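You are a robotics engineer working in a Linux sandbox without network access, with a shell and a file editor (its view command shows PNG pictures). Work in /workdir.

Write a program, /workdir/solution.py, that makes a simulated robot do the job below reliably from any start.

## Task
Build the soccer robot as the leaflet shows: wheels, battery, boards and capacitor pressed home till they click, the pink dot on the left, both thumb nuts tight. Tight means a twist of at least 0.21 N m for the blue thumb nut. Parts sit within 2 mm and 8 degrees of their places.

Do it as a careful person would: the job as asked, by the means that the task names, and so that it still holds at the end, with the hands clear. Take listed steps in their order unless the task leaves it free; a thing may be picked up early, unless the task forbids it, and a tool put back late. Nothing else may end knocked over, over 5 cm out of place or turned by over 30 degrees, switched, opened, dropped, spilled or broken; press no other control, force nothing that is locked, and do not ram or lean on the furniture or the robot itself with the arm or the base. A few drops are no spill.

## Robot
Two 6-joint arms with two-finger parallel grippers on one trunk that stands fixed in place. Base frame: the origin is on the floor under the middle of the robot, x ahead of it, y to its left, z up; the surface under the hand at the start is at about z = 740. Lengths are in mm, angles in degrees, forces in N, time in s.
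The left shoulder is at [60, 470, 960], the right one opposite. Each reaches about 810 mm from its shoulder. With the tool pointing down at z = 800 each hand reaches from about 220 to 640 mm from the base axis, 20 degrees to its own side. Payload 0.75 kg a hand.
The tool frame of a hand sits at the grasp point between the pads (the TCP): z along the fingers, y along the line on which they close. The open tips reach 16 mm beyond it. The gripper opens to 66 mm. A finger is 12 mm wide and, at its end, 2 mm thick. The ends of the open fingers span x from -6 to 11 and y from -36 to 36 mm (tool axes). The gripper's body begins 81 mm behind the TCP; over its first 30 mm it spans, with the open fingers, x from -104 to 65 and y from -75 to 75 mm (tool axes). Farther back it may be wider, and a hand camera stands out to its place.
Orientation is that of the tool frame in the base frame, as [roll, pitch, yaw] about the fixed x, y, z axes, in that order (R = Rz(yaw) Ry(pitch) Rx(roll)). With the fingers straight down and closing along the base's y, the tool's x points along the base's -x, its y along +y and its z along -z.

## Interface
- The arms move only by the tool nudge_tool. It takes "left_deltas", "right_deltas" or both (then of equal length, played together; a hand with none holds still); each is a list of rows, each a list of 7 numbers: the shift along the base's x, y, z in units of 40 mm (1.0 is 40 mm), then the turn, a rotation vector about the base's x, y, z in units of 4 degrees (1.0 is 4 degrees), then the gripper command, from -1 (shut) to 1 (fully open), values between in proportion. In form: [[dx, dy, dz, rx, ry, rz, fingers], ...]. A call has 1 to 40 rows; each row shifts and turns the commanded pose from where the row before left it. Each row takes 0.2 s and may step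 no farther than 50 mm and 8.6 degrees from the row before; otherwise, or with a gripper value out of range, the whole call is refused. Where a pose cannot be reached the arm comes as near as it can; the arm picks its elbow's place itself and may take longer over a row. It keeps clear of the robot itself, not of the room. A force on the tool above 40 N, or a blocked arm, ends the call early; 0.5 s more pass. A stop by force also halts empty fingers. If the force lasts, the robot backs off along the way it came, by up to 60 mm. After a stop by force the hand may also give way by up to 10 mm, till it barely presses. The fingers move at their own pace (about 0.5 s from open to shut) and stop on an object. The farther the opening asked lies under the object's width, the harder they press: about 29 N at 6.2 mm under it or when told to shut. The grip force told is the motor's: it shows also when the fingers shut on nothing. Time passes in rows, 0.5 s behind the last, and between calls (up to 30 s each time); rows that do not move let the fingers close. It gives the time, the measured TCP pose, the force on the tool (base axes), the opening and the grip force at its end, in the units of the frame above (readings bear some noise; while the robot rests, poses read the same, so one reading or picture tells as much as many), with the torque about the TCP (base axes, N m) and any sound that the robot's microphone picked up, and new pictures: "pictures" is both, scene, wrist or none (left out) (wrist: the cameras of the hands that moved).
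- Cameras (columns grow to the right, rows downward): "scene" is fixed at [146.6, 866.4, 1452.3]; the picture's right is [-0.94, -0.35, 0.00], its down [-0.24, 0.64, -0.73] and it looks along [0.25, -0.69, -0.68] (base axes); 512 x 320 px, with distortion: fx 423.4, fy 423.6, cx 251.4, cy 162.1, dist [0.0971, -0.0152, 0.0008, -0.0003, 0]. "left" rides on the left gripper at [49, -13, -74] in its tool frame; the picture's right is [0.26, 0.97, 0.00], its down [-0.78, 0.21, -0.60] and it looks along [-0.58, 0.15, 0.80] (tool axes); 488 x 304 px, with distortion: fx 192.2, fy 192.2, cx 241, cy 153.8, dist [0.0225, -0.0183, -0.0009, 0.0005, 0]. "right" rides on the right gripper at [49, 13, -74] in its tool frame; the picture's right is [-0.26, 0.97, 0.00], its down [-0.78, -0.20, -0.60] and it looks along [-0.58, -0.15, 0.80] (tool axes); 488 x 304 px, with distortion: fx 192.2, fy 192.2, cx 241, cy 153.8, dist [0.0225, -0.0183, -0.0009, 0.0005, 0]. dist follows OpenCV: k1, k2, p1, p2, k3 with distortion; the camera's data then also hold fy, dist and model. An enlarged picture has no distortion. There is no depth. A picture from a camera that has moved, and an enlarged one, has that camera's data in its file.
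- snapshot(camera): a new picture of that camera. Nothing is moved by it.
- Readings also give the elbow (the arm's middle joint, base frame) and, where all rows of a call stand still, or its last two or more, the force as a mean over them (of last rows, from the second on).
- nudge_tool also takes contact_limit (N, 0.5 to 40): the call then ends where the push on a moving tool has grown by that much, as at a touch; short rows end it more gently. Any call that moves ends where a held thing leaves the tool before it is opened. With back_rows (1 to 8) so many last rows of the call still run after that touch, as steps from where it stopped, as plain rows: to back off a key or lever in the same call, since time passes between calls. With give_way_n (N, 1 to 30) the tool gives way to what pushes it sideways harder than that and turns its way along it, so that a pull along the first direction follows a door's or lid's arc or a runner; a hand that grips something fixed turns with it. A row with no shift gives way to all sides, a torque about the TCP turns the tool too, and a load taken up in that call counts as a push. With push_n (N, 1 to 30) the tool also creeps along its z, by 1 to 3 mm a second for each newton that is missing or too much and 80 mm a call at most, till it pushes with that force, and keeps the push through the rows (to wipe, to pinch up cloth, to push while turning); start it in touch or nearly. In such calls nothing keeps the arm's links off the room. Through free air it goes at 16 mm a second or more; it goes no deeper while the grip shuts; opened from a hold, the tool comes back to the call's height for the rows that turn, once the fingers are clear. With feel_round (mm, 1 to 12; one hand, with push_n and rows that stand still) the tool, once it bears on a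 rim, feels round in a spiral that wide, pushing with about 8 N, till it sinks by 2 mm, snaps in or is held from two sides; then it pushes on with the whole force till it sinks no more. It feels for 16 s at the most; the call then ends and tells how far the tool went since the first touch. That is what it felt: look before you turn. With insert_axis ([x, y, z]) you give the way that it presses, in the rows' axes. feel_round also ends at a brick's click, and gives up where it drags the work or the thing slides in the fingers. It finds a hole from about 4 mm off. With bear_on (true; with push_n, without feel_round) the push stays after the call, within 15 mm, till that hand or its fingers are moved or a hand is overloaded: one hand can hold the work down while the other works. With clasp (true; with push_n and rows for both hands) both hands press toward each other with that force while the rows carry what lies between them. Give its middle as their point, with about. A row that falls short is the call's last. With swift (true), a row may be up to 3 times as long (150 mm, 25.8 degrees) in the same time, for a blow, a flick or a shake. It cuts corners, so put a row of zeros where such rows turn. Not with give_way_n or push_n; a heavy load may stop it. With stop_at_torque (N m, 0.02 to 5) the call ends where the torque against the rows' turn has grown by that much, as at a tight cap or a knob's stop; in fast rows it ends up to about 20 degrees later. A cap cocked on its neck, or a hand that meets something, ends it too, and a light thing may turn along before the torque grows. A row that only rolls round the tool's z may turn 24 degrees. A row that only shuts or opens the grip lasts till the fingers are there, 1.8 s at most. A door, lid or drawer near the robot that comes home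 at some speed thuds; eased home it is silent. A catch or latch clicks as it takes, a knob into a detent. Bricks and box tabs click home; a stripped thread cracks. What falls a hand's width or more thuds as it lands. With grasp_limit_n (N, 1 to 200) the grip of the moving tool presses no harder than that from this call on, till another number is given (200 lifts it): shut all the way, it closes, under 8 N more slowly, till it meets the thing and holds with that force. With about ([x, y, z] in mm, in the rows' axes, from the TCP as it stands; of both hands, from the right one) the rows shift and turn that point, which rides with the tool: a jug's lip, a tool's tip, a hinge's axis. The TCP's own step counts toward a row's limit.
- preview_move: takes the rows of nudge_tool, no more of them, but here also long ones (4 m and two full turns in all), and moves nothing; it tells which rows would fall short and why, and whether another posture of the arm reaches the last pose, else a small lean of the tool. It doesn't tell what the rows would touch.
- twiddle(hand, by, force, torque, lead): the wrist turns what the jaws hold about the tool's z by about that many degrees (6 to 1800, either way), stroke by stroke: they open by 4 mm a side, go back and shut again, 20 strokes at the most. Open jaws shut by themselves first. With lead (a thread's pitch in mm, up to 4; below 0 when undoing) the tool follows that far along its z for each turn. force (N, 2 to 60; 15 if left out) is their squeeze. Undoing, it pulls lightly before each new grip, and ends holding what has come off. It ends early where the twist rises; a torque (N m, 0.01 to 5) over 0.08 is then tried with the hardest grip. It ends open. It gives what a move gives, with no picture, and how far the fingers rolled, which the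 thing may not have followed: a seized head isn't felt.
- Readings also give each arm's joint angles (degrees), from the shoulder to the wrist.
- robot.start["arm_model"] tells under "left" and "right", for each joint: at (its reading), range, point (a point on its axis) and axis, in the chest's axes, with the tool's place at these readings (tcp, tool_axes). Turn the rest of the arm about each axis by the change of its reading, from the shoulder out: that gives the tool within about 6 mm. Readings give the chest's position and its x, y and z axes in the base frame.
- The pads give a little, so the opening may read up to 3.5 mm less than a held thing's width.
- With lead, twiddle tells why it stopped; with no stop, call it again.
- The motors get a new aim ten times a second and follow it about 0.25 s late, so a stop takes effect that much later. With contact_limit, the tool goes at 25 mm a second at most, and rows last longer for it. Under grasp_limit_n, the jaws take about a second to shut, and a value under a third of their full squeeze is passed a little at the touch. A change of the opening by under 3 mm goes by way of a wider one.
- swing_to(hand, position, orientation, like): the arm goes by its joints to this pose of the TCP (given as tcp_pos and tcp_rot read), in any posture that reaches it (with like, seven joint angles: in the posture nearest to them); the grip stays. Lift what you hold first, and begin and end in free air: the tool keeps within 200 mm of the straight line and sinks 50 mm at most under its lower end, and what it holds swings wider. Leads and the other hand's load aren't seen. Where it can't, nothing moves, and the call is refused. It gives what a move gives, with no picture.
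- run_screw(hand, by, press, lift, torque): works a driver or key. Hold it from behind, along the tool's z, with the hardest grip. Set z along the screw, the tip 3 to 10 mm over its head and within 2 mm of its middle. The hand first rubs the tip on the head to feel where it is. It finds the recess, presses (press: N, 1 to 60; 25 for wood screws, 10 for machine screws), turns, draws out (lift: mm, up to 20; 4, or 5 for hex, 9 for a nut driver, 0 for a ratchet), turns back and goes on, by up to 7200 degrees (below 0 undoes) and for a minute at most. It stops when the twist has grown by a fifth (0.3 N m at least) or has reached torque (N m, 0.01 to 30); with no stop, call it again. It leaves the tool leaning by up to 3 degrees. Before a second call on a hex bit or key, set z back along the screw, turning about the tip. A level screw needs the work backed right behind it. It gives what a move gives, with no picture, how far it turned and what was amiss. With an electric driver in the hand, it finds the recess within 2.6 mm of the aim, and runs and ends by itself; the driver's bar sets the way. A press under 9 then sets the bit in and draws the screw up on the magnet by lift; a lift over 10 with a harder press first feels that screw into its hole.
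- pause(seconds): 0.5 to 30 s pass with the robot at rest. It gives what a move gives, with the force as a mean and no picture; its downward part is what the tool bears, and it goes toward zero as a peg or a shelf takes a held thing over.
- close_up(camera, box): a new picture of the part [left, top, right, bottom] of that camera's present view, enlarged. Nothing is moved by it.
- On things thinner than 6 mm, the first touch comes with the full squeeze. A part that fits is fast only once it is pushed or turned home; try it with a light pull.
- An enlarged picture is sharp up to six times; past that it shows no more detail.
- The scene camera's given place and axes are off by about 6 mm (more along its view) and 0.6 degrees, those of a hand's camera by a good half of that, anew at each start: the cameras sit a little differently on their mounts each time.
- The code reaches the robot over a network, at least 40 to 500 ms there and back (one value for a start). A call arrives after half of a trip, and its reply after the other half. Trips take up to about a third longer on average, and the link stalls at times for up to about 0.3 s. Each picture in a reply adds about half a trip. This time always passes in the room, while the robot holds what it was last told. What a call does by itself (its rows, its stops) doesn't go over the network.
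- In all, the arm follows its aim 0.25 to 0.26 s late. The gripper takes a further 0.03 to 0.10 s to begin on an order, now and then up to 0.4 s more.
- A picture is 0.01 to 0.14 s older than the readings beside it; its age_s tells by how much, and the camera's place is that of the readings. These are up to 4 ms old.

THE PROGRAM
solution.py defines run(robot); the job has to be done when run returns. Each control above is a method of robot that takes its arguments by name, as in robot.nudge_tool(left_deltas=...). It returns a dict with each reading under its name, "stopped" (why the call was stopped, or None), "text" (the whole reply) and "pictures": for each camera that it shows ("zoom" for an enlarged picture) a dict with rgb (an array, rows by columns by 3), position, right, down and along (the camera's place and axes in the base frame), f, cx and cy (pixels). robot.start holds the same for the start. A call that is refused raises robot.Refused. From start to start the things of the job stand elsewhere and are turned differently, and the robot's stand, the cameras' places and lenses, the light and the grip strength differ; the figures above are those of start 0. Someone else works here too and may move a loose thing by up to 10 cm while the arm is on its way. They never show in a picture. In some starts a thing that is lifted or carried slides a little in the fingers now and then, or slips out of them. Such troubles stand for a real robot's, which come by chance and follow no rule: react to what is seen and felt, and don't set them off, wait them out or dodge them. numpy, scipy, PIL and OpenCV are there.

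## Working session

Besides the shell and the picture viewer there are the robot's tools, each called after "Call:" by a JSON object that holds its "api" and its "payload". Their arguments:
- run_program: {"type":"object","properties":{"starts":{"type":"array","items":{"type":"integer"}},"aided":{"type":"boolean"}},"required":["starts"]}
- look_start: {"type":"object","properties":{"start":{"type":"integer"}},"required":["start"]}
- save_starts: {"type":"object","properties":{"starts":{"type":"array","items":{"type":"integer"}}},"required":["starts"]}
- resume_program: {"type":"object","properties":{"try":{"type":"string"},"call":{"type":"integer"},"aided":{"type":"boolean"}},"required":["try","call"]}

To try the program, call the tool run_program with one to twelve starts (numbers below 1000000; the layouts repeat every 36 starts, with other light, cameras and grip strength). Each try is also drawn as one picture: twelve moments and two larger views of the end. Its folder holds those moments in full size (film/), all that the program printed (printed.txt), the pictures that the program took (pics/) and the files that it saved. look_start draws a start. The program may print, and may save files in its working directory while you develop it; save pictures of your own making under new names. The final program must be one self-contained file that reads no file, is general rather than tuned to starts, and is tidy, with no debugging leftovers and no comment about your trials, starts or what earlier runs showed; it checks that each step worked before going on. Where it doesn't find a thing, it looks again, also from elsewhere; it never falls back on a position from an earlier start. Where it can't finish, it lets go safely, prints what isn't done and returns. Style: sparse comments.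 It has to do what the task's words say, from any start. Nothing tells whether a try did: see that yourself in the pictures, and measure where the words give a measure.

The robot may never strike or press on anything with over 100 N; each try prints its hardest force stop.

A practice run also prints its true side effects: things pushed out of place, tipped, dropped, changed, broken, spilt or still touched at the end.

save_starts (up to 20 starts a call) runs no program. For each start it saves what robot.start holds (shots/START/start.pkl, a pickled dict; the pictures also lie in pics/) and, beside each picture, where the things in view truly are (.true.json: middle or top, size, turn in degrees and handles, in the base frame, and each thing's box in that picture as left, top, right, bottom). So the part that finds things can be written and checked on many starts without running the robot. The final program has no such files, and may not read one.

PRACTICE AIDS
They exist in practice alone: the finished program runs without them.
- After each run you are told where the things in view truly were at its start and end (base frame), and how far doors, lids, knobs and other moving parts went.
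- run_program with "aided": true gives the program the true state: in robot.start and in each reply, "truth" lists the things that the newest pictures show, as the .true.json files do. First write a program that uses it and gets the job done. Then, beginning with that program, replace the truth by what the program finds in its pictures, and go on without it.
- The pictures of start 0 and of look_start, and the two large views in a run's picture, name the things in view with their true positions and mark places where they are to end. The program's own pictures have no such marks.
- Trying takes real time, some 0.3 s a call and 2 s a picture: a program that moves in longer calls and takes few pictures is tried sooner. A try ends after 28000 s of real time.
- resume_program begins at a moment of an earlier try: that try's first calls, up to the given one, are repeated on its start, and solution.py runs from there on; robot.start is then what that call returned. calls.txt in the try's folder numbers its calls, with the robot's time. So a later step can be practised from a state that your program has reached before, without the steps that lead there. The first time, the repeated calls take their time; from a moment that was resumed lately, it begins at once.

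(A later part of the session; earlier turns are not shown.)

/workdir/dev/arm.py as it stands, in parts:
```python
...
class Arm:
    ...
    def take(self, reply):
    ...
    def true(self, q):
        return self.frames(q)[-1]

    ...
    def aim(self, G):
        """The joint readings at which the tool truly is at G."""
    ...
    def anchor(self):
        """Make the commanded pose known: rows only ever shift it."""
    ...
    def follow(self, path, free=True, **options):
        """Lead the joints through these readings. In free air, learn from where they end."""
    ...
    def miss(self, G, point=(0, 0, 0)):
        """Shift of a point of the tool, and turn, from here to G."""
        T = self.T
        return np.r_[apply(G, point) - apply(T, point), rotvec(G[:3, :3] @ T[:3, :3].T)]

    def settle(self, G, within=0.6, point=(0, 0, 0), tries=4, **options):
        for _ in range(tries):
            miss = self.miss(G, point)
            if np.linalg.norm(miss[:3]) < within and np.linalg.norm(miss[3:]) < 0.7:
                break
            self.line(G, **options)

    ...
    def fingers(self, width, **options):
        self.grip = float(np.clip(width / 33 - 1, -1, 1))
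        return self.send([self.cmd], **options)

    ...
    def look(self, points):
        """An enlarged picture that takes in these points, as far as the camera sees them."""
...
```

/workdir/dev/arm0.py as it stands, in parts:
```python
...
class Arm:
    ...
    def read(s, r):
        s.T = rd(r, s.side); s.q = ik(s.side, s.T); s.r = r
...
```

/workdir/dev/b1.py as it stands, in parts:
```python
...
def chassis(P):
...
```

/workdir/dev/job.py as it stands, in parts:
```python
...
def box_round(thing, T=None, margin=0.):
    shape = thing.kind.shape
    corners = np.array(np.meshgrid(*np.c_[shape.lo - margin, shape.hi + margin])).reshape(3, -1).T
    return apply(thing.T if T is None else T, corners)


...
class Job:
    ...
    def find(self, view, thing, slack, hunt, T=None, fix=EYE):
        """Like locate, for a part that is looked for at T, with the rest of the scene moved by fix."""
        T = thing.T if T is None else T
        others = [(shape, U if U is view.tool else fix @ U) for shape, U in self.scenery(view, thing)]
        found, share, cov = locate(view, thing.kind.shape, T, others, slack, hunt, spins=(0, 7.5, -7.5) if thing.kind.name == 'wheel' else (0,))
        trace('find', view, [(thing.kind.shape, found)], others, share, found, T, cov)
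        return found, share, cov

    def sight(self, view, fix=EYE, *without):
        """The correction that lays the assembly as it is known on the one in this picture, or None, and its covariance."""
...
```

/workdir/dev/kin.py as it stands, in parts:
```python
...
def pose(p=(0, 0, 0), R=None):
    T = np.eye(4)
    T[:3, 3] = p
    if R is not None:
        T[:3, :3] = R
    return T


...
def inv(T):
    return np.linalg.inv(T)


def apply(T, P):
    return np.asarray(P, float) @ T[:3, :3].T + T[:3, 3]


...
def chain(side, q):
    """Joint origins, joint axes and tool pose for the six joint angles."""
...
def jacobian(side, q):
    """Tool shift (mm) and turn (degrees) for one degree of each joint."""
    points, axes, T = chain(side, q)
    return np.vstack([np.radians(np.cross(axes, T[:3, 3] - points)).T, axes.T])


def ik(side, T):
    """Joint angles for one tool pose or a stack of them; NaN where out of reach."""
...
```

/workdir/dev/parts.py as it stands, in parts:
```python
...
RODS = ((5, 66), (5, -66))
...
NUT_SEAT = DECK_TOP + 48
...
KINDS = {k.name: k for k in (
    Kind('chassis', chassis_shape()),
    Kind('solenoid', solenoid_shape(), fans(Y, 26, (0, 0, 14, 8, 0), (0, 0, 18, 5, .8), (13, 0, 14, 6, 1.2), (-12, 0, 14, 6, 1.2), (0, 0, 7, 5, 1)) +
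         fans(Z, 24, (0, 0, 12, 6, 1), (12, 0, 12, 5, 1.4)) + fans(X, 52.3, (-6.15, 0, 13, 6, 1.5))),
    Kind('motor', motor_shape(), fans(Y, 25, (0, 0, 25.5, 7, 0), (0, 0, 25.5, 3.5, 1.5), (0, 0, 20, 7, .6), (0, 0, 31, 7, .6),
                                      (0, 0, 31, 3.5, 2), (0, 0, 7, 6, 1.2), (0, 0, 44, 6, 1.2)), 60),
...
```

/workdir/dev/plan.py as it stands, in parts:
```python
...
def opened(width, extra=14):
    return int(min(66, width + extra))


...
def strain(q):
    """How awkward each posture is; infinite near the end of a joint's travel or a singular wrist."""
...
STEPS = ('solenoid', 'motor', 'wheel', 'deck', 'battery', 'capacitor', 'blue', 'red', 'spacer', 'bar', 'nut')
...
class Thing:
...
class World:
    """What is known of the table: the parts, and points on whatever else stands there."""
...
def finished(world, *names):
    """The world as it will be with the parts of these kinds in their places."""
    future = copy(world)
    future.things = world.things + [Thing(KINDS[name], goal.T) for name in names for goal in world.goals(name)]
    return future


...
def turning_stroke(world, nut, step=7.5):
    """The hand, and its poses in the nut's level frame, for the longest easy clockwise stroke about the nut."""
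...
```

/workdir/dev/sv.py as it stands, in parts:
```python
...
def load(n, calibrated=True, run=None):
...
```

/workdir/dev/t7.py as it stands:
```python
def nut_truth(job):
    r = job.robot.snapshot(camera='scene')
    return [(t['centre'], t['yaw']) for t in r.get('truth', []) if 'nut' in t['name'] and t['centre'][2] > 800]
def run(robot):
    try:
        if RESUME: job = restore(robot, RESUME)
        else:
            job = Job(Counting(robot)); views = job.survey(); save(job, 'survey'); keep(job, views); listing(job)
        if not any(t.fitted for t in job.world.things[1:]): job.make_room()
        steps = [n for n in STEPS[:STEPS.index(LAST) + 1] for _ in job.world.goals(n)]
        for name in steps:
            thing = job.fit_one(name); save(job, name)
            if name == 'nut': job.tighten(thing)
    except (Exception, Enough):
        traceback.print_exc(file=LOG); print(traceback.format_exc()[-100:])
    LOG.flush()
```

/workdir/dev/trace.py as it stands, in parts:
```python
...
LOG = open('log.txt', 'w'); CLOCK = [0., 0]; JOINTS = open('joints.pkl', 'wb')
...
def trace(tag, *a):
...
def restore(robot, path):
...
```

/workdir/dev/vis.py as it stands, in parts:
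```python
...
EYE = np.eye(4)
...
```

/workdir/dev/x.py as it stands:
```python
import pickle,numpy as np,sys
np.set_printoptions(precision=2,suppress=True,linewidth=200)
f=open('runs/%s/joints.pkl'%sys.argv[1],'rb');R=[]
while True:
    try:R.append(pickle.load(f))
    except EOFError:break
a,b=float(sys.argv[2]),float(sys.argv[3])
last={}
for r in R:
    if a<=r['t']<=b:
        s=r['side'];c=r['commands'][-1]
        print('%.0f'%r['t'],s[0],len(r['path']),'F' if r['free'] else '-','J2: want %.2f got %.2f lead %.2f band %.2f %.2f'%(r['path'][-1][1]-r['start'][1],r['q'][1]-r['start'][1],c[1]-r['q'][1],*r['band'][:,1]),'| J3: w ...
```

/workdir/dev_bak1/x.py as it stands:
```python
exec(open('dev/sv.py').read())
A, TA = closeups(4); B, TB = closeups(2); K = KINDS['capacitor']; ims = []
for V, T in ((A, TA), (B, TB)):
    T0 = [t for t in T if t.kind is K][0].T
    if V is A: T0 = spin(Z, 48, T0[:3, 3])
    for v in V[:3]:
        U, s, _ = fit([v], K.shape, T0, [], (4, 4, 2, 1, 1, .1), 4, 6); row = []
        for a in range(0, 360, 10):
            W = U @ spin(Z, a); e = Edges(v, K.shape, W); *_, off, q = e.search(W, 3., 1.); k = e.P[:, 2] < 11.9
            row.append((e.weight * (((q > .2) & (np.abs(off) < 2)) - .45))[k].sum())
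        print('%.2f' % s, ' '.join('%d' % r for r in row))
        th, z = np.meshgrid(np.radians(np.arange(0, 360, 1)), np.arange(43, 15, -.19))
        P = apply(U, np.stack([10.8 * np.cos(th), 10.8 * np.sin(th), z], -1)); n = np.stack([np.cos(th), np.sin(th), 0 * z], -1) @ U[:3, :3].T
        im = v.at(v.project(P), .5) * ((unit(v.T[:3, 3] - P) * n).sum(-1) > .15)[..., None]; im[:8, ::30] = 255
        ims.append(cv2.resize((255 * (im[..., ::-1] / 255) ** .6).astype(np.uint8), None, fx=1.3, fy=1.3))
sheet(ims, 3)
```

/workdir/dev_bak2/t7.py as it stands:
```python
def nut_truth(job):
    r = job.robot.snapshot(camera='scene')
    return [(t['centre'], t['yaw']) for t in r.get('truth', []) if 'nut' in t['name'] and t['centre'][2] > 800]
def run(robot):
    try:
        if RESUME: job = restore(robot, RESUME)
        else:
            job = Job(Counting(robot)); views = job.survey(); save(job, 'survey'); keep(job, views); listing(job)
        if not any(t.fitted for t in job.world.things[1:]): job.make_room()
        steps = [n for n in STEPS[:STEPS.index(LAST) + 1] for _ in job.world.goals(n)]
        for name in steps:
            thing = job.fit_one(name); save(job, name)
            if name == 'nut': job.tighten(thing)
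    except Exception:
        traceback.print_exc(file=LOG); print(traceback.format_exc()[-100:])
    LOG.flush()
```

```bash
cd /workdir && ./py dev/x.py 038_start2 1509 1547 | cut -c1-150;  ./py dev/x.py 038_start2 1589 1607 | cut -c1-150; W=130 ./tl 038_start2 1520 1547 "sight\|find"
```

```text
1510 r 2 F J2: want -0.20 got -0.38 lead -3.17 band -3.34 -0.74 | J3: want 2.17 got 2.53 lead 0.52 band 0.20 0.87 q2 49 [16. 16. -0.]
1517 l 25 F J2: want 20.40 got 20.41 lead -0.58 band -2.63 -0.57 | J3: want -1.50 got -1.60 lead -0.36 band -0.45 0.43 q2 15 [-6.  6.  2.]
1520 r 3 F J2: want -0.06 got -0.20 lead -3.11 band -3.26 -0.69 | J3: want 2.04 got 1.70 lead 1.08 band 0.10 0.76 q2 49 [13. 13.  0.]
1522 r 2 F J2: want -0.06 got -0.06 lead -3.23 band -3.25 -0.68 | J3: want 1.61 got 1.11 lead 1.24 band 0.10 0.76 q2 49 [14. 14. -0.]
1523 r 2 F J2: want -0.06 got -0.03 lead -3.26 band -3.24 -0.68 | J3: want 1.29 got 0.64 lead 1.40 band 0.11 0.77 q2 49 [12. 14.  1.]
1524 r 1 - J2: want -0.06 got -0.01 lead -3.30 band -3.25 -0.68 | J3: want 0.59 got 0.35 lead 1.02 band 0.12 0.79 q2 49 [ 6.  6. -2.]
1525 r 1 - J2: want -0.06 got -0.07 lead -3.23 band -3.25 -0.68 | J3: want 0.73 got 0.10 lead 1.40 band 0.12 0.79 q2 49 [11. 11. -1.]
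1530 r 17 - J2: want 0.39 got 0.61 lead -0.90 band -3.25 -0.68 | J3: want -0.08 got -0.42 lead 0.56 band 0.13 0.80 q2 50 [5. 6. 5.]
1531 r 1 - J2: want 0.06 got -0.37 lead -0.25 band -3.24 -0.67 | J3: want 0.37 got 0.72 lead 0.43 band 0.11 0.78 q2 49 [ 3.  6. 10.]
1532 r 2 - J2: want 0.30 got 0.02 lead -0.38 band -3.24 -0.67 | J3: want 0.29 got -0.03 lead 1.08 band 0.11 0.78 q2 49 [ 4.  7. 12.]
1534 r 1 - J2: want 0.06 got -0.22 lead -0.39 band -3.23 -0.67 | J3: want 0.37 got 0.40 lead 0.74 band 0.10 0.77 q2 49 [-11.  -9.   3.]
1535 r 2 - J2: want 0.18 got -0.07 lead -0.41 band -3.23 -0.67 | J3: want 0.52 got 0.15 lead 1.13 band 0.10 0.77 q2 49 [ 6.  8. 15.]
1539 r 17 - J2: want 0.25 got -0.22 lead -0.19 band -3.21 -0.65 | J3: want 0.38 got 1.03 lead -0.05 band 0.07 0.74 q2 49 [2. 1. 2.]
1540 r 1 - J2: want 0.55 got 0.55 lead -0.64 band -3.22 -0.66 | J3: want -0.34 got -0.51 lead 0.24 band 0.08 0.75 q2 49 [-10. -13.  -1.]
1541 r 1 - J2: want 0.10 got 0.01 lead -0.55 band -3.21 -0.64 | J3: want 0.47 got 0.82 lead 0.39 band 0.05 0.72 q2 49 [5. 3. 2.]
1542 r 2 - J2: want 0.51 got 0.36 lead -0.48 band -3.19 -0.63 | J3: want 0.78 got 0.80 lead 0.67 band 0.03 0.70 q2 50 [2. 2. 2.]
1544 r 1 - J2: want 0.26 got 0.22 lead -0.59 band -3.19 -0.62 | J3: want 0.24 got 0.22 lead 0.70 band 0.02 0.69 q2 50 [2. 0. 3.]
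1545 r 1 - J2: want 0.15 got 0.05 lead -0.51 band -3.19 -0.62 | J3: want 0.27 got 0.25 lead 0.69 band 0.01 0.68 q2 50 [2. 1. 3.]
1546 r 1 - J2: want 0.23 got -0.08 lead -0.31 band -3.18 -0.61 | J3: want 0.27 got 0.32 lead 0.61 band 0.00 0.67 q2 50 [3. 2. 7.]
1547 r 1 - J2: want 0.40 got -0.05 lead -0.17 band -3.18 -0.61 | J3: want 0.12 got 0.09 lead 0.69 band -0.00 0.67 q2 50 [ 1. -0.  9.]
1591 r 2 F J2: want 0.06 got 0.20 lead -0.53 band -2.84 -0.38 | J3: want 1.30 got 1.53 lead 0.23 band -0.21 0.45 q2 36 [2. 3. 3.]
1592 r 1 F J2: want 0.10 got 0.34 lead -0.62 band -2.83 -0.38 | J3: want 0.02 got 0.14 lead 0.32 band -0.22 0.43 q2 37 [-8. -8.  0.]
1594 r 3 F J2: want -1.16 got -1.23 lead -2.79 band -2.85 -0.42 | J3: want -1.74 got -1.65 lead -0.28 band -0.19 0.47 q2 36 [ 3.  3. -4.]
1596 r 2 F J2: want -0.06 got -0.10 lead -2.78 band -2.83 -0.41 | J3: want 1.59 got 0.95 lead 1.09 band -0.21 0.45 q2 35 [10.  9.  1.]
1598 r 2 F J2: want -0.06 got -0.02 lead -2.85 band -2.82 -0.40 | J3: want 1.90 got 1.40 lead 0.95 band -0.22 0.45 q2 35 [10.  9.  0.]
1599 r 2 F J2: want -0.06 got -0.06 lead -2.81 band -2.80 -0.39 | J3: want 1.22 got 1.09 lead 0.59 band -0.22 0.46 q2 35 [11.  9. -1.]
1600 r 1 - J2: want 1.26 got 1.38 lead -0.53 band -2.84 -0.41 | J3: want -1.76 got -1.96 lead 0.01 band -0.19 0.49 q2 37 [-10.  -8.  -1.]
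1602 r 1 - J2: want 0.06 got 0.00 lead -0.35 band -2.82 -0.40 | J3: want 0.39 got 0.93 lead -0.06 band -0.21 0.47 q2 37 [2. 2. 3.]
1602 r 1 - J2: want 0.30 got 0.42 lead -0.52 band -2.83 -0.40 | J3: want -0.04 got -0.27 lead 0.03 band -0.21 0.47 q2 37 [-4. -3.  2.]
1604 r 1 - J2: want 0.06 got 0.07 lead -0.40 band -2.82 -0.40 | J3: want 0.41 got 0.46 lead 0.42 band -0.21 0.47 q2 37 [2. 1. 4.]
1605 r 1 - J2: want 0.14 got 0.01 lead -0.27 band -2.82 -0.39 | J3: want 0.25 got 0.28 lead 0.43 band -0.22 0.46 q2 37 [2. 3. 8.]
1606 r 1 - J2: want 0.27 got 0.05 lead -0.17 band -2.82 -0.39 | J3: want 0.17 got -0.07 lead 0.70 band -0.22 0.46 q2 37 [ 3.  3. 13.]
1520 near 15.1 [0.9 -0.9 0 ] [-0.4 0.1 -0.1] [12.8 13. 0.1]
1520 news [0.2 -1.1 -1.3 0.5 -0.1 -1.1] 4.0 [0 0 -0.1 0.1 0.1 0 ]
1520 aim [0.6 -1.5 -13.8 -0.3 -0.2 -0.2] [0.5 0.7 0.5 0.4 0.5 0.3]
1522 near 8.6 [0.1 -0.3 0 ] [-0.1 0 0 ] [13.6 14.1 -0.5]
1523 near 5.6 [0.1 -0.2 0 ] [-0.1 0.1 0 ] [12.4 13.6 0.6]
1524 down 27.6 28.4 [0.5 0.3 0 0 0 0 ] [5.6 6.2 -2.3] 
1525 down 25.1 28.5 [0 -0.1 0 -0.2 0.1 0 ] [11. 11.4 -0.8] 
1530 rocked 24.7 [0.5 -2.6 0 -0.2 0.1 0 ] [5. 5.6 4.9] 
1531 down 22.2 24.6 [0.5 -2.5 0 -0.4 0.4 0 ] [3.1 5.5 9.6] 
1532 down 20.1 24.5 [0.8 -2.1 0 -0.3 0.3 0 ] [4.2 6.9 12.3] 
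1532 news [0.2 -0.9 -1.4 0.4 -0.1 -1.3] 3.3 [0 0 -0.1 0.1 0.1 0 ]
1532 aim [1.3 -2.4 -0.4 0.3 0.4 -0.2] [0.6 0.7 0.5 0.4 0.5 0.4]
1532 left 24.9 [1.3 -2.3 0 0.3 0.4 -0.2] [4.2 6.9 12.3] 
1534 down 22.4 24.9 [1.6 -1.7 0 -0.2 -0.1 -0.3] [-10.6 -9.4 2.9] 
1535 down 20.4 24.7 [1.3 -1.8 0 -0.3 0 -0.3] [6. 8.3 14.6] 
1539 rocked 21.5 [0.3 0.2 0 -0.3 0.1 -0.2] [2.3 0.6 2.2] 
1540 down 17.9 18.8 [0.2 0.6 0 0.1 -0.1 -0.2] [-9.5 -12.8 -0.9] 
1541 down 15.4 14.5 [0.2 0.5 0 0 0 -0.2] [5.3 2.8 2.4] 
1542 down 5.5 6.8 [0.1 -0.4 0 -0.2 0 -0.1] [1.7 1.6 2.4] 
1544 down 3.0 3.4 [0.1 0.1 0 0 0 -0.1] [1.6 0.5 3. ] 
1545 down 0.5 1.6 [0.1 -0.1 0 -0.1 0 -0.1] [2. 1.3 3.3] 
1546 down -2.0 0.7 [0.2 0 0 -0.2 0 -0.1] [2.9 2.1 7.4] 
1547 down -3.8 0.7 [0.2 -0.1 0 -0.2 0.1 -0.1] [1. -0.4 8.8] 
1547 news [-0.4 1.6 0.2 1. 0.2 -0.9] 4.3 [0 0 -0.1 0.1 0 0 ]
1547 aim [0.2 -0.3 0 0.2 0.4 0 ] [0.4 0.5 0.5 0.4 0.6 0.3]
1547 left 0.2 [0.2 -0.3 0 0.2 0.4 0 ] [1. -0.4 8.8] 
```

```bash
cd /workdir && cat > dev/x2.py <<'E'
import pickle,numpy as np,sys
exec(open('dev/kin.py').read())
np.set_printoptions(precision=2,suppress=True,linewidth=200)
f=open('runs/%s/joints.pkl'%sys.argv[1],'rb');R=[]
while True:
    try:R.append(pickle.load(f))
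    except EOFError:break
a,b=float(sys.argv[2]),float(sys.argv[3])
for fr in (0,.5,1):
  A=[];B=[];L=[]
  for r in R:
    if a<=r['t']<=b and r['side'][0] in sys.argv[4]:
        s=r['side'];c=r['commands'][-1];lead=c-r['q']-r['band'].mean(0)
        P,ax,T=chain(s,r['q'])
        tau=-np.cross(ax,P[4]*fr+(1-fr)*T[:3,3]-P)@r['force']/1000
        A.append(tau[:3]);B.append(lead);L.append(r)
  A=np.array(A);B=np.array(B)
  M=np.linalg.lstsq(np.c_[B[:,:3],np.ones(len(B))],A,rcond=None)[0]
  res=A-np.c_[B[:,:3],np.ones(len(B))]@M
  print(fr,M.T.ravel(),res.std(0))
for r,t,l in list(zip(L,A,B))[-75:-15]:
    print('%.0f'%r['t'],l[1:3],t[1:3],end=' | ')
E
./py dev/x2.py 038_start2 1400 1800 r | tr -s ' '
```

```text
0 [ 1.56 -0.04 0.27 -0.1 -1.48 1.36 1.93 -0.25 -1.07 0.02 2.56 0.5 ] [0.58 1.55 1.82]
0.5 [ 1.67 -0.05 0.15 0.02 -1.33 1.66 1.25 -0.54 -0.91 0.33 1.88 0.21] [0.42 1.2 1.32]
1 [ 1.78 -0.07 0.03 0.13 -1.17 1.97 0.58 -0.83 -0.75 0.63 1.21 -0.08] [0.33 1.03 0.86]
1502 [-0.98 -0.12] [-2.07 -1.5 ] | 1509 [1.1 0.38] [ 0.97 -0.22] | 1510 [-1.13 -0.02] [-3.37 0.07] | 1520 [-1.14 0.65] [-2.45 0.28] | 1522 [-1.27 0.82] [-2.87 0.22] | 1523 [-1.3 0.96] [-2.04 0.59] | 1524 [-1.33 0.56] [-2.36 -0.49] | 1525 [-1.26 0.95] [-2.47 0.14] | 1530 [1.07 0.1 ] [1.84 1.65] | 1531 [ 1.71 -0.01] [4.66 3.03] | 1532 [1.57 0.64] [5.97 3.89] | 1534 [1.56 0.3 ] [3.38 0.47] | 1535 [1.54 0.7 ] [6.98 4.65] | 1539 [ 1.74 -0.46] [1. 0.72] | 1540 [ 1.29 -0.17] [ 1.35 -0.79] | 1541 [ 1.37 -0. ] [0.71 0.92] | 1542 [1.43 0.31] [1.11 0.81] | 1544 [1.32 0.35] [1.55 0.96] | 1545 [1.39 0.35] [1.63 1.09] | 1546 [1.59 0.27] [3.82 2.36] | 1547 [1.73 0.35] [4.92 2.62] | 1552 [-1.08 -0.56] [-2.89 -1.56] | 1553 [-0.92 -0.46] [-2.55 -1.4 ] | 1565 [1.23 0.21] [ 0.97 -0.33] | 1567 [1.17 0.39] [1.36 0.92] | 1568 [1.06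 0.37] [1.75 0.21] | 1570 [-0.25 0.34] [-1.03 -0.16] | 1572 [-1.06 -0.39] [-2.93 -1.47] | 1576 [1.34 0.38] [1.07 0.81] | 1578 [1.38 0.09] [1.21 1.02] | 1589 [1.24 0.23] [1.24 0.81] | 1591 [1.08 0.1 ] [1.18 1.13] | 1592 [0.98 0.21] [ 1.42 -0.82] | 1594 [-1.15 -0.42] [-2.57 -0.82] | 1596 [-1.16 0.97] [-1.45 1.12] | 1598 [-1.25 0.83] [-1.8 1.05] | 1599 [-1.21 0.47] [-2.47 0.72] | 1600 [ 1.09 -0.14] [ 1.33 -1.1 ] | 1602 [ 1.27 -0.19] [1.31 1.2 ] | 1602 [ 1.1 -0.11] [1.84 0.25] | 1604 [1.21 0.3 ] [1.58 1.17] | 1605 [1.34 0.31] [3.82 2.66] | 1606 [1.44 0.58] [6.04 3.97] | 1610 [-1.34 -0.03] [-3.09 -1.67] | 1612 [-1.32 -0.13] [-2.59 -1.34] | 1624 [1.13 0.33] [1.44 1.19] | 1625 [1.4 0.3] [1.31 0.96] | 1633 [-0.85 -0.17] [-3.12 -0.46] | 1640 [-1.29 0.7 ] [-2.46 0.84] | 1641 [-1.19 0.6 ] [-2.33 0.94] | 1651 [-0.95 0.11] [-1.63 1.03] | 1658 [-0.92 0.27] [-2.85 0.6 ] | 1660 [ 1.54 -0.47] [ 1.32 -0.71] | 1667 [-0.97 0.32] [-3.45 -1.13] | 1674 [-1.03 0.5 ] [-2.25 1.02] | 1675 [1.51 0.22] [1.35 1.13] | 1683 [-1.08 0.5 ] [-4.14 -1.32] | 1690 [-1.02 0.62] [-3.28 0.3 ] | 1692 [0.63 0.69] [-0.06 -0.03] | 1699 [-0.99 0.5 ] [-2.55 0.8 ] | 
```

```bash
cd /workdir && cat > dev/x2.py <<'E'
import pickle,numpy as np,sys,glob
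exec(open('dev/kin.py').read())
np.set_printoptions(precision=2,suppress=True,linewidth=200)
R=[]
for fn in glob.glob('runs/%s*/joints.pkl'%sys.argv[1]):
  f=open(fn,'rb')
  while True:
    try:R.append(pickle.load(f))
    except EOFError:break
for side in 'lr':
 for j in range(6):
  A=[];B=[]
  for r in R:
    if r['side'][0]!=side or not r['free'] or 1626<r['t']: continue
    P=np.vstack([r['start'],r['path']]); mv=P[-1]-P[-2]; st=P[max(0,len(P)-4)]
    lead=r['commands'][-1]-r['q']-r['band'].mean(0)
    if abs(mv[j])>0.07 and np.sign(mv[j])*(r['q'][j]-st[j])>0.25:
        A.append([1,np.sign(mv[j]),lead[1]/1.25 if j!=1 else lead[2]/0.35,np.sign(mv[j])*(len(P)>6)]);B.append(lead[j])
  A=np.array(A);B=np.array(B)
  c=np.linalg.lstsq(A,B,rcond=None)[0];c0=np.linalg.lstsq(A[:,:2],B,rcond=None)[0]
  print(side,j+1,len(B),c,(B-A@c).std().round(2),(B-A[:,:2]@c0).std().round(2))
E
./py dev/x2.py 038
```

```text
l 1 20 [ 0.03  0.21 -0.02 -0.02] 0.06 0.07
l 2 17 [ 0.13  1.17 -0.09 -0.25] 0.16 0.19
l 3 24 [ 0.26  0.53 -0.21 -0.29] 0.28 0.32
l 4 19 [-0.23  0.33  0.07 -0.01] 0.28 0.28
l 5 16 [-0.22  0.43  0.18  0.02] 0.23 0.27
l 6 24 [ 0.11  0.19  0.03 -0.03] 0.27 0.27
r 1 36 [-0.09  0.23  0.02 -0.07] 0.11 0.12
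r 2 54 [ 0.1   1.22 -0.12 -0.21] 0.21 0.25
r 3 59 [ 0.02  0.44 -0.21 -0.22] 0.26 0.31
r 4 40 [-0.01  0.14  0.08 -0.02] 0.36 0.36
r 5 71 [-0.09  0.29  0.15 -0.12] 0.24 0.26
r 6 52 [ 0.14  0.14 -0.02 -0.04] 0.38 0.38
```

```bash
cd /workdir && cat > dev/x2.py <<'E'
import pickle,numpy as np,sys,glob
exec(open('dev/kin.py').read())
np.set_printoptions(precision=2,suppress=True,linewidth=200)
LEADS = np.array([[0, -1.6, -.5, 0, -.08, 0, .12, 1.25, .3, .08, .12, .1, -1.5, .7, 0, 0, 0],[.08, .3, .15, .1, .1, .1, .05, .25, .1, .05, .06, .05, .4, .3, .8, .8, .8]])
def terms(side,q,way):
    points, _, T = chain(side, q)
    out = np.linalg.norm((np.vstack([points[2:4], T[:3, 3]]) - points[0])[:, :2], axis=1)
    load = np.eye(6)[1] * (out @ (0.3, 0.4, 0.3) / 400 - 1.2)
    return np.c_[np.eye(6), np.eye(6) * way, load, load * way, np.linalg.pinv(jacobian(side, q), 1e-3)[:, :3]]
R=[]
for fn in sorted(glob.glob('runs/%s*/joints.pkl'%sys.argv[1])):
  f=open(fn,'rb');S=[]
  while True:
    try:S.append(pickle.load(f))
    except EOFError:break
  R.append(S)
def replay(pn,cross,short,pf=0,th=(.15, .25, .6, .4, .5, .4)):
    E=[[] for _ in range(6)];Es=[[] for _ in range(6)]
    for S in R:
      for side in ('left','right'):
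        x=np.r_[LEADS[0],0,0,0,0,0,0];P=np.diag(np.r_[LEADS[1],[short]*6]**2)
        n=0
        for r in S:
            if r['side']!=side or not r['free']: continue
            Pa=np.vstack([r['start'],r['path']]); mv=Pa[-1]-Pa[-2]; st=Pa[0] if len(Pa)<5 else Pa[-4]
            sure=(np.sign(mv)*(r['q']-st)>th)&(np.abs(mv)>0.07)
            lead=r['commands'][-1]-r['q']
            lead=lead-cross*np.array([0,0,-.17,0,.13,0])*np.clip(lead[1]-r['band'][:,1].mean(),-1.3,1.3)
            P[:17,:17]+=np.diag((LEADS[1]/25)**2); P[:6,:6]+=np.diag((pn*np.array([.4,1,1,1,1,1]))**2);P[6:12,6:12]+=np.diag((pf*np.array([.4,1,1,1,1,1]))**2)
            T=np.c_[terms(side,r['q'],np.sign(mv)),np.eye(6)*np.sign(mv)*(np.abs(mv)<2)];n+=1
            pre=lead-T@x
            for j in np.flatnonzero(sure):
                if n>6:
                    E[j].append(pre[j])
                    if len(Pa)<5: Es[j].append(pre[j])
                row=T[j];miss=lead[j]-row@x;noise=[.07, .2, .25, .2, .22, .2][j]
                g=P@row/(row@P@row+noise**2*(1+row[14:17]@row[14:17])+miss**2/3);x=x+g*miss;P=P-np.outer(g,row@P)
    print(pn,cross,short,pf,np.array([np.sqrt(np.mean(np.square(e))) for e in E]),np.array([np.sqrt(np.mean(np.square(e))) for e in Es]),x[6:12],x[17:])
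for a in [(0,0,0),(.05,0,0),(.1,0,0),(.2,0,0),(0,1,0),(.05,1,0),(.1,1,0),(0,1,.2),(.05,1,.2),(.1,1,.2),(.05,1,0,.05),(.1,1,0,.1)]: replay(*a)
E
./py dev/x2.py 038
```

```text
0 0 0 0 [0.12 0.19 0.34 0.39 0.28 0.36] [0.14 0.22 0.4  0.38 0.3  0.38] [0.17 1.31 0.32 0.13 0.17 0.14] [0. 0. 0. 0. 0. 0.]
0.05 0 0 0 [0.11 0.19 0.34 0.39 0.27 0.35] [0.13 0.22 0.4  0.35 0.29 0.36] [0.17 1.3  0.33 0.12 0.18 0.12] [0. 0. 0. 0. 0. 0.]
0.1 0 0 0 [0.11 0.19 0.34 0.39 0.28 0.34] [0.13 0.22 0.39 0.33 0.3  0.34] [0.17 1.29 0.33 0.12 0.17 0.11] [0. 0. 0. 0. 0. 0.]
0.2 0 0 0 [0.12 0.19 0.34 0.4  0.3  0.35] [0.14 0.22 0.39 0.32 0.32 0.35] [0.16 1.3  0.32 0.12 0.17 0.12] [0. 0. 0. 0. 0. 0.]
0 1 0 0 [0.12 0.2  0.32 0.39 0.26 0.36] [0.14 0.22 0.35 0.38 0.26 0.38] [0.16 1.31 0.33 0.13 0.21 0.14] [0. 0. 0. 0. 0. 0.]
0.05 1 0 0 [0.11 0.19 0.31 0.39 0.26 0.35] [0.13 0.22 0.35 0.35 0.27 0.36] [0.16 1.3  0.34 0.13 0.2  0.12] [0. 0. 0. 0. 0. 0.]
0.1 1 0 0 [0.11 0.19 0.31 0.39 0.27 0.34] [0.13 0.22 0.36 0.33 0.28 0.34] [0.16 1.3  0.34 0.12 0.2  0.11] [0. 0. 0. 0. 0. 0.]
0 1 0.2 0 [0.12 0.2  0.32 0.4  0.25 0.37] [0.14 0.22 0.35 0.39 0.25 0.38] [0.12 1.32 0.31 0.09 0.14 0.14] [ 0.05 -0.    0.03  0.09  0.1   0.02]
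0.05 1 0.2 0 [0.11 0.19 0.32 0.39 0.25 0.36] [0.12 0.22 0.35 0.37 0.26 0.35] [0.12 1.31 0.31 0.09 0.15 0.11] [ 0.05 -0.01  0.04  0.09  0.1   0.03]
0.1 1 0.2 0 [0.11 0.19 0.32 0.38 0.26 0.35] [0.12 0.22 0.35 0.35 0.27 0.34] [0.12 1.31 0.31 0.09 0.14 0.1 ] [ 0.05 -0.01  0.04  0.08  0.09  0.03]
0.05 1 0 0.05 [0.11 0.2  0.32 0.39 0.25 0.36] [0.13 0.22 0.35 0.37 0.26 0.36] [0.15 1.32 0.48 0.1  0.28 0.2 ] [0. 0. 0. 0. 0. 0.]
0.1 1 0 0.1 [0.12 0.21 0.33 0.4  0.26 0.36] [0.13 0.23 0.37 0.35 0.27 0.35] [ 0.15  1.34  0.48 -0.01  0.28  0.21] [0. 0. 0. 0. 0. 0.]
```

```bash
cd /workdir && cat > dev/t10.py <<'E'
RESUME, LAST, MOST, CAP = '/workdir/runs/038_start2/s0909.pkl', 'nut', 4, 20
def run(robot):
    np.set_printoptions(precision=2)
    try:
        job = self = restore(robot, RESUME)
        for a in job.arms.values(): a.take(robot.start)
        nut = [t for t in job.world.things if t.fitted and t.kind.name == 'nut'][0]
        side, poses = turning_stroke(self.world, nut)
        arm, fix = self.arms[side], EYE
        arm.grip = opened(28, 10) / 33 - 1
        arm.anchor()
        rod = min((self.world.chassis.T @ pose((x, y, NUT_SEAT)) for x, y in RODS), key=lambda T: np.linalg.norm(T[:3, 3] - nut.centre))
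        height = 0.3
        for stroke, force in enumerate((18, 18, 18, 18, 200, 200)):
            view = arm.look(box_round(nut, margin=40))
            fix = next(f for f in (self.sight(view, fix, nut)[0], fix) if f is not None)
            T, share, _ = self.find(view, nut, (1, 1, 2, .3, .3, .1), 4, fix @ rod @ pose(Z * height), fix)
            seen = apply(inv(fix @ rod), T[:3, 3]); height = seen[2]
            base = pose(T[:3, 3], rod[:3, :3])
            arm.settle(base @ poses[0], 1.5, tries=2)
            trace('note', 'START', seen, arm.miss(base @ poses[0]))
            arm.fingers(0, grasp_limit_n=force)
            k = 0; tz = 0
            while k < 24 and tz < (0.6 if force < 100 else 1.3):
                k += 1
                r = arm.follow([arm.aim(base @ poses[k])], free=False)
                tz = r[side + '_ft_torque'][2]
                trace('note', k, '%.2f' % tz, '%.2f' % (arm.cmd - arm.q)[5], r[side + '_grip_force'], arm.width, nut_truth(self) if tz > 0.12 or k % 8 == 0 else '')
                if r['stopped']: arm.anchor(); break
            arm.fingers(opened(28, 10))
            arm.follow([arm.aim(base @ G) for G in poses[k - 1::-1]])
    except (Exception, Enough):
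        traceback.print_exc(file=LOG); print(traceback.format_exc()[-100:])
    LOG.flush()
E
./mk t10.py
```

```text
(no output)
```

Call:
{"api": "resume_program", "payload": {"try": "038_start2", "call": 981, "aided": true}}

```text
start 2: the program ran to its end; ended at 1799 s after 13 calls; force stops 0; side effects: bot nut is still touched; picture: runs/039_start2/film.png
truly, at the start (base frame, mm): gear motor middle [518.0, 162.0, 774.0], turned 53.0 degrees; gear motor middle [595.0, 144.0, 774.0], turned 154.0 degrees; gear motor middle [274.0, 104.0, 774.0], turned -96.0 degrees; gear motor middle [274.0, -160.0, 774.0], turned -103.0 degrees; kicker solenoid middle [619.0, 392.0, 752.0], turned -87.0 degrees; green circuit deck middle [533.0, -285.0, 766.0], turned -90.0 degrees; black marker bar middle [314.0, -315.0, 756.0], turned -91.0 degrees; white spacer middle [331.0, -169.0, 760.0], turned -121.0 degrees; white spacer middle [584.0, -63.0, 760.0], turned 129.0 degrees; yellow robot wheel middle [363.0, 109.0, 748.0], turned -85.0 degrees; yellow robot wheel middle [313.0, 190.0, 748.0], turned -15.0 degrees; yellow robot wheel middle [343.0, 281.0, 748.0], turned 164.0 degrees; yellow robot wheel middle [597.0, 259.0, 748.0], turned -93.0 degrees; orange battery middle [555.0, -439.0, 753.0], turned 28.0 degrees; red driver board middle [394.0, -253.0, 768.0], turned -90.0 degrees; blue control board middle [394.0, -329.0, 768.0], turned -90.0 degrees
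truly, at the end (base frame, mm): gear motor middle [412.0, -112.0, 789.0], turned -36.0 degrees; gear motor middle [494.0, -107.0, 789.0], turned 43.0 degrees; gear motor middle [415.0, -7.0, 789.0], turned -147.0 degrees; kicker solenoid middle [396.0, -59.0, 786.0], turned -92.0 degrees; green circuit deck middle [457.0, -61.0, 811.0], turned -92.0 degrees; black marker bar middle [454.0, -60.0, 849.0], turned -92.0 degrees; white spacer middle [453.0, -126.0, 825.0], turned -117.0 degrees; white spacer middle [457.0, 5.0, 825.0], turned 23.0 degrees; yellow robot wheel middle [514.0, -128.0, 789.0], turned -137.0 degrees; yellow robot wheel middle [518.0, 3.0, 789.0], turned -47.0 degrees; yellow robot wheel middle [395.0, -135.0, 789.0], turned 144.0 degrees; yellow robot wheel middle [399.0, 17.0, 789.0], turned 33.0 degrees; orange battery middle [454.0, -63.0, 819.0], turned -92.0 degrees; red driver board middle [499.0, -36.0, 829.0], turned -92.0 degrees; blue control board middle [497.0, -90.0, 829.0], turned -92.0 degrees; black capacitor middle [406.0, -34.0, 828.0], turned -91.0 degrees
                                               ^^^^^^^^^
NameError: name 'nut_truth' is not defined
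```

```bash
cd /workdir && head -3 dev/t7.py >> dev/t10.py && ./mk t10.py && python3 dev/lint.py solution.py | head -5
```

```text
unused: ['overlay', 'save', 'listing', 'fit_one', 'make_room', 'tighten', 'survey', 'LAST']
unknown attrs: set()
```

Call:
{"api": "resume_program", "payload": {"try": "038_start2", "call": 981, "aided": true}}

```text
start 2: the program ran to its end; ended at 1990 s after 223 calls; force stops 2, the hardest at 42 N; side effects: none; picture: runs/040_start2/film.png
truly, at the start (base frame, mm): gear motor middle [518.0, 162.0, 774.0], turned 53.0 degrees; gear motor middle [595.0, 144.0, 774.0], turned 154.0 degrees; gear motor middle [274.0, 104.0, 774.0], turned -96.0 degrees; gear motor middle [274.0, -160.0, 774.0], turned -103.0 degrees; kicker solenoid middle [619.0, 392.0, 752.0], turned -87.0 degrees; green circuit deck middle [533.0, -285.0, 766.0], turned -90.0 degrees; black marker bar middle [314.0, -315.0, 756.0], turned -91.0 degrees; white spacer middle [331.0, -169.0, 760.0], turned -121.0 degrees; white spacer middle [584.0, -63.0, 760.0], turned 129.0 degrees; yellow robot wheel middle [363.0, 109.0, 748.0], turned -85.0 degrees; yellow robot wheel middle [313.0, 190.0, 748.0], turned -15.0 degrees; yellow robot wheel middle [343.0, 281.0, 748.0], turned 164.0 degrees; yellow robot wheel middle [597.0, 259.0, 748.0], turned -93.0 degrees; orange battery middle [555.0, -439.0, 753.0], turned 28.0 degrees; red driver board middle [394.0, -253.0, 768.0], turned -90.0 degrees; blue control board middle [394.0, -329.0, 768.0], turned -90.0 degrees
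truly, at the end (base frame, mm): gear motor middle [496.0, -103.0, 788.0], turned 46.0 degrees; kicker solenoid middle [396.0, -61.0, 786.0], turned -89.0 degrees; green circuit deck middle [457.0, -60.0, 811.0], turned -89.0 degrees; black marker bar middle [455.0, -59.0, 849.0], turned -89.0 degrees; white spacer middle [454.0, 6.0, 825.0], turned 26.0 degrees; yellow robot wheel middle [517.0, -123.0, 788.0], turned -134.0 degrees; yellow robot wheel middle [514.0, 7.0, 789.0], turned -44.0 degrees; yellow robot wheel middle [399.0, -137.0, 788.0], turned 146.0 degrees; orange battery middle [454.0, -62.0, 819.0], turned -89.0 degrees; red driver board middle [498.0, -33.0, 829.0], turned -89.0 degrees; blue control board middle [499.0, -87.0, 829.0], turned -89.0 degrees; black capacitor middle [405.0, -35.0, 828.0], turned -88.0 degrees; blue thumb nut middle [457.0, -126.0, 860.0], turned 162.0 degrees; robot base plate middle [458.0, -59.0, 820.0], turned -89.0 degrees; leaflet middle [789.0, -57.0, 873.0], turned -98.0 degrees; orange ball middle [420.0, -480.0, 765.0], turned 90.0 degrees
```

```bash
cd /workdir && grep -v "sight\|find" runs/040_start2/log.txt | tr -s ' ' | sed 's/\[(\[//; s/)\]//; s/\.0//g' | awk '{$1="";printf "%s |", $0} /START/{print ""}' | cut -c1-1100
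```

```text
 START [ 0.17 -0.35 0.51] [-06 0.63 0.15 0.12 -0.2 0.27] |
 1 05 0.19 17.5 26.1 | 2 06 0.17 17.2 26.1 | 3 03 0.31 17.5 26.1 | 4 06 0.19 17.2 26.1 | 5 -01 0.19 17 26.1 | 6 09 0.41 16.5 26.1 | 7 06 0.40 17.2 26.1 | 8 08 0.30 17.4 26.1 453, -127, 861], -139 | 9 06 0.22 17.2 26.1 | 10 04 0.65 16.7 26.1 | 11 05 0.41 17.2 26.1 | 12 0.12 0.57 17 26.1 | 13 03 0.34 16.9 26.1 | 14 07 0.75 17.2 26.1 | 15 0.11 0.45 17.1 26.1 | 16 07 0.49 17.2 26.1 453, -126, 861], 161 | 17 05 0.17 16.9 26.1 | 18 04 0.35 16.9 26.1 | 19 02 0.45 17.2 26.1 | 20 03 0.34 17.5 26.1 | 21 07 0.41 17 26.1 | 22 03 0.40 17.1 26.1 | 23 04 0.35 16.9 26.1 | 24 07 0.21 17.4 26.1 453, -126, 861], 101 | START [ 0.27 -0.36 -0.11] [-0.12 -0.3 -1.33 -0.16 -05 0.27] |
 1 03 0.19 16.9 26.1 | 2 06 0.25 16.8 26.1 | 3 06 0.31 16.8 26.1 | 4 03 0.39 16.9 26.1 | 5 01 0.53 17 26.1 | 6 04 0.35 17 26.1 | 7 06 0.20 16.8 26.1 | 8 06 0.37 16.6 26.1 454, -126, 861], 41 | 9 08 0.19 16.8 26.1 | 10 08 0.56 16.4 26.1 | 11 08 0.35 16.8 26.1 | 12 07 0.33 16.3 26.1 | 13 01 0.22 16.9 26.1 | 14 07 0.52 16.2 26.1 | 15 07 0.62 16.9 26.1 | 16 06 0.40 17.1 26.1 454, -126, 861], -19 | 17 04 0.32 17.1 26.1 | 18 08 0.13 17 26.1 | 19 07 04 16.6 26.1 | 20 07 0.44 17.1 26.1 | 21 04 0.15 16.5 26.1 | 22 08 0.37 16.4 26.1 | 23 04 0.27 17.3 26.1 | 24 04 0.33 16.5 26.1 454, -126, 860], -79 | START [ 0.32 -0.26 -0.63] [-0.94 -0.85 -1.11 -0.15 05 -04] |
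 1 08 0.39 16.9 26.1 | 2 06 0.26 16.3 26.1 | 3 06 0.37 16.1 26.1 | 4 06 0.34 16.3 26.1 | 5 06 0.22 16.8 26.1 | 6 06 0.29 17.1 26.1 | 7 06 0.50 17.2 26.1 | 8 08 0.67 16.3 26.1 454, -126, 860], -138 | 9 0.10 0.45 16.7 26.1 | 10 0.11 0.36 16.5 26.1 | 11 0.22 0.90 16.5 26.1 454, -126, 860], -160 | 12 0.22 19 16 26.1 454, -126, 860], -167 | 13 0.29 1.11 16.7 26.1 454, -126, 860], -174 | 14 0.22 1.17 17.7 26.6 454, -126, 860], -177 | 15 0.13 0.86 18.2 27 454, -126, 860], -177 | 16 0.16 0.50 18.6 27 454, -126, 860], -177 | 17 08 0.14 17.5 26.6 | 18 0.22 1.10 16.8 26.1 454, -126, 860], -177 | 19 0.24 19 17.4 26.6 453, -126, 860], -178 | 20 0.15 0.70 18.3 27 453, -126, 860], -179 | 21 07 0.39 18.5 27 | 22 05 0.35 17.2 26.6 | 23 0.14 0.81 16.6 25.9 453, -126, 860], -179 | 24 0.32 1.20 17.2 26.6 453, -126, 860], -179 | START [ 0.15 -0.18 -0.68] [-0.8 0.56 -0.99 -0.24 07 0.17] |
 1 0.16 0.47 17.9 27.1 453, -126, 860], -179 | 2 0.12 0.37 17.6 27 | 3 01 0.13 16.2 26.6 | 4 0.23 1.10 15.5 26.1 453, -126, 860], -180 | 5 0.18 0.88 17.6 26.7 453, -126, 860], -180 | 6 0.19 0.89 17.8 27.1 453, -126, 860], 180 | 7 06 0.51 17.6 27 | 8 -03 06 16.6 26.4 453, -126, 860], 180 | 9 0.25 0.83 15.2 26.1 453, -126, 860], 180 | 10 0.17 0.96 18.1 26.8 453, -126, 860], 179 | 11 0.13 0.59 18.2 27.1 453, -126, 860], 179 | 12 05 0.22 17.5 26.8 | 13 -02 0.25 16.5 26.2 | 14 0.28 19 16 26.2 453, -126, 860], 179 | 15 0.17 0.91 18 26.8 453, -126, 860], 179 | 16 0.14 0.80 17.9 27.1 453, -126, 860], 179 | 17 08 0.31 17.8 26.8 | 18 02 0.13 15.3 26.2 | 19 0.19 0.89 16.4 26.2 453, -126, 860], 178 | 20 0.20 0.99 17.5 26.8 453, -126, 860], 178 | 21 0.11 0.44 18 27.1 | 22 07 0.18 17.1 26.8 | 23 0.11 0.49 15.5 26.2 | 24 0.25 1.18 16.4 26.4 453, -126, 860], 178 | START [ 08 -0.28 -0.77] [-0.12 11 -16 03 -0.18 0.37] |
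 1 0.20 0.79 21.5 26.8 453, -126, 860], 178 | 2 0.15 0.94 22.3 27 453, -126, 860], 178 | 3 02 0.26 21.7 26.6 | 4 0.10 0.55 21.4 25.9 | 5 0.32 1.71 21.7 26.1 453, -126, 860], 177 | 6 0.30 1.25 22.2 26.7 453, -126, 860], 176 | 7 0.23 0.95 21.7 26.2 453, -126, 860], 176 | 8 0.21 0.94 21.7 25.5 454, -125, 860], 176 | 9 0.29 1.38 22 25.5 454, -126, 860], 177 | 10 0.51 2.29 21.6 24.8 455, -125, 860], 173 | 11 0.63 2.43 21.7 24.8 456, -125, 861], 167 | 12 0.37 1.69 22.1 22.8 456, -125, 861], 166 | 13 0.41 1.43 21.7 21.4 457, -125, 861], 166 | 14 0.34 1.11 21.9 18.6 459, -124, 862], 167 | 15 0.40 1.40 21.6 16.3 459, -124, 862], 167 | 16 0.49 1.77 21.6 15 460, -124, 862], 166 | ~ stopped in row 2 (right hand): the force on the tool passed its limit at 40 N (the readings are from after the stop); the commanded pose is now the measured one | 17 -05 00 21.7 10.3 | START [ 1.46 -04 -1.77] [-0.82 0.9 -0.93 0.18 0.19 -03] |
 1 0.18 16 22.2 25.9 456, -126, 860], 165 | 2 0.27 1.27 22.6 26.2 455, -126, 860], 164 | 3 0.20 0.95 22.4 26.8 455, -126, 860], 164 | 4 0.13 0.96 21.8 27 455, -126, 860], 164 | 5 -01 0.27 22.2 26.2 | 6 0.19 15 22.2 25.8 455, -126, 860], 164 | 7 0.31 1.22 22 26.2 455, -126, 860], 164 | 8 0.30 1.24 22.8 26.7 455, -126, 860], 164 | 9 0.25 19 21.9 25.9 456, -125, 860], 164 | 10 0.32 1.39 22 25.3 456, -125, 861], 164 | 11 0.50 1.74 21.9 24.8 456, -125, 861], 164 | 12 0.43 1.61 21.6 23.8 457, -125, 861], 162 | 13 0.44 1.85 22.2 22.2 458, -125, 861], 162 | 14 0.62 2.58 22 21.1 459, -124, 862], 162 | ~ stopped in row 2 (right hand): the force on the tool passed its limit at 42 N (the readings are from after the stop); the commanded pose is now the measured one | 15 -01 00 22.3 18.6 |
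```

```bash
cd /workdir && cat > dev/x2.py <<'E'
import time
src=''.join(open('dev/%s.py'%n).read() for n in ('kin','vis','parts','arm','plan'))
exec(src); trace=lambda *a:None
np.set_printoptions(precision=2,suppress=True,linewidth=200)
for dx in (0,50,100):
  for dy in (-150,-100,-50,0,50):
    w=World(); w.chassis=Thing(KINDS['chassis'],pose((450+dx,40+dy,774.5))); w.things=[w.chassis]
    w=finished(w,*STEPS); out=''
    for nut in [t for t in w.things if t.kind.name=='nut']:
        t=time.time()
        try:
            side,P=turning_stroke(w,nut); G=nut.T@P; q=ik(side,G)
            out+=' | %s %d tilt %.0f strain %.1f elbow %.0f pitch %.0f %.1fs'%(side,7.5*(len(P)-1),np.degrees(np.arccos(-P[0][2,2])),strain(q).max(),q[:,2].min(),q[:,4].min(),time.time()-t)
        except Trouble: out+=' | none'
    print(dx,dy,out)
E
./py dev/x2.py; ./py - <<'E'
import json,glob
for s in range(20):
    f=glob.glob('/workdir/shots/%d/pics/*scene*.true.json'%s)
    if f:
        d=json.load(open(f[0])); d=d if isinstance(d,list) else d.get('things',d)
        print(s,[(t['centre'][:2],t['yaw']) for t in d if 'base plate' in t['name']],end='; ')
E
```

```text
0 -150  | right 150 tilt 20 strain 0.0 elbow 45 pitch 51 0.4s | right 180 tilt 0 strain 0.0 elbow 77 pitch 70 0.3s
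0 -100  | left 120 tilt 30 strain 0.0 elbow 47 pitch 38 0.3s | right 180 tilt 0 strain 0.0 elbow 65 pitch 75 0.3s
0 -50  | left 180 tilt 10 strain 0.1 elbow 41 pitch 67 0.3s | right 180 tilt 0 strain 0.0 elbow 49 pitch 82 0.3s
0 0  | left 180 tilt 0 strain 0.0 elbow 59 pitch 77 0.3s | right 120 tilt 20 strain 0.0 elbow 47 pitch 54 0.3s
0 50  | left 180 tilt 0 strain 0.0 elbow 73 pitch 72 0.3s | left 120 tilt 20 strain 0.0 elbow 46 pitch 54 0.3s
50 -150  | right 120 tilt 30 strain 0.0 elbow 44 pitch 39 0.3s | right 180 tilt 0 strain 0.0 elbow 61 pitch 76 0.3s
50 -100  | left 90 tilt 30 strain 0.0 elbow 42 pitch 44 0.3s | right 180 tilt 0 strain 0.0 elbow 46 pitch 83 0.3s
50 -50  | left 120 tilt 30 strain 0.0 elbow 48 pitch 38 0.3s | right 120 tilt 20 strain 0.0 elbow 47 pitch 54 0.3s
50 0  | left 150 tilt 10 strain 0.0 elbow 45 pitch 68 0.3s | right 120 tilt 30 strain 0.3 elbow 36 pitch 42 0.3s
50 50  | left 180 tilt 0 strain 0.0 elbow 56 pitch 79 0.3s | left 120 tilt 40 strain 0.5 elbow 45 pitch 24 0.3s
100 -150  | right 90 tilt 40 strain 0.2 elbow 45 pitch 28 0.2s | right 150 tilt 10 strain 0.0 elbow 45 pitch 68 0.3s
100 -100  | left 75 tilt 40 strain 0.0 elbow 41 pitch 33 0.3s | right 120 tilt 20 strain 0.0 elbow 42 pitch 55 0.4s
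100 -50  | left 90 tilt 30 strain 0.1 elbow 39 pitch 45 0.4s | right 120 tilt 40 strain 0.5 elbow 42 pitch 24 0.4s
100 0  | left 120 tilt 30 strain 0.0 elbow 45 pitch 39 0.4s | right 90 tilt 40 strain 0.2 elbow 39 pitch 30 0.3s
100 50  | left 150 tilt 20 strain 0.0 elbow 41 pitch 52 0.5s | left 90 tilt 40 strain 0.2 elbow 38 pitch 30 0.4s
0 []; 1 []; 2 []; 3 []; 4 []; 5 []; 6 []; 7 []; 8 []; 9 []; 10 []; 11 []; 12 []; 13 []; 14 []; 15 []; 16 []; 17 []; 18 []; 19 []; 
```

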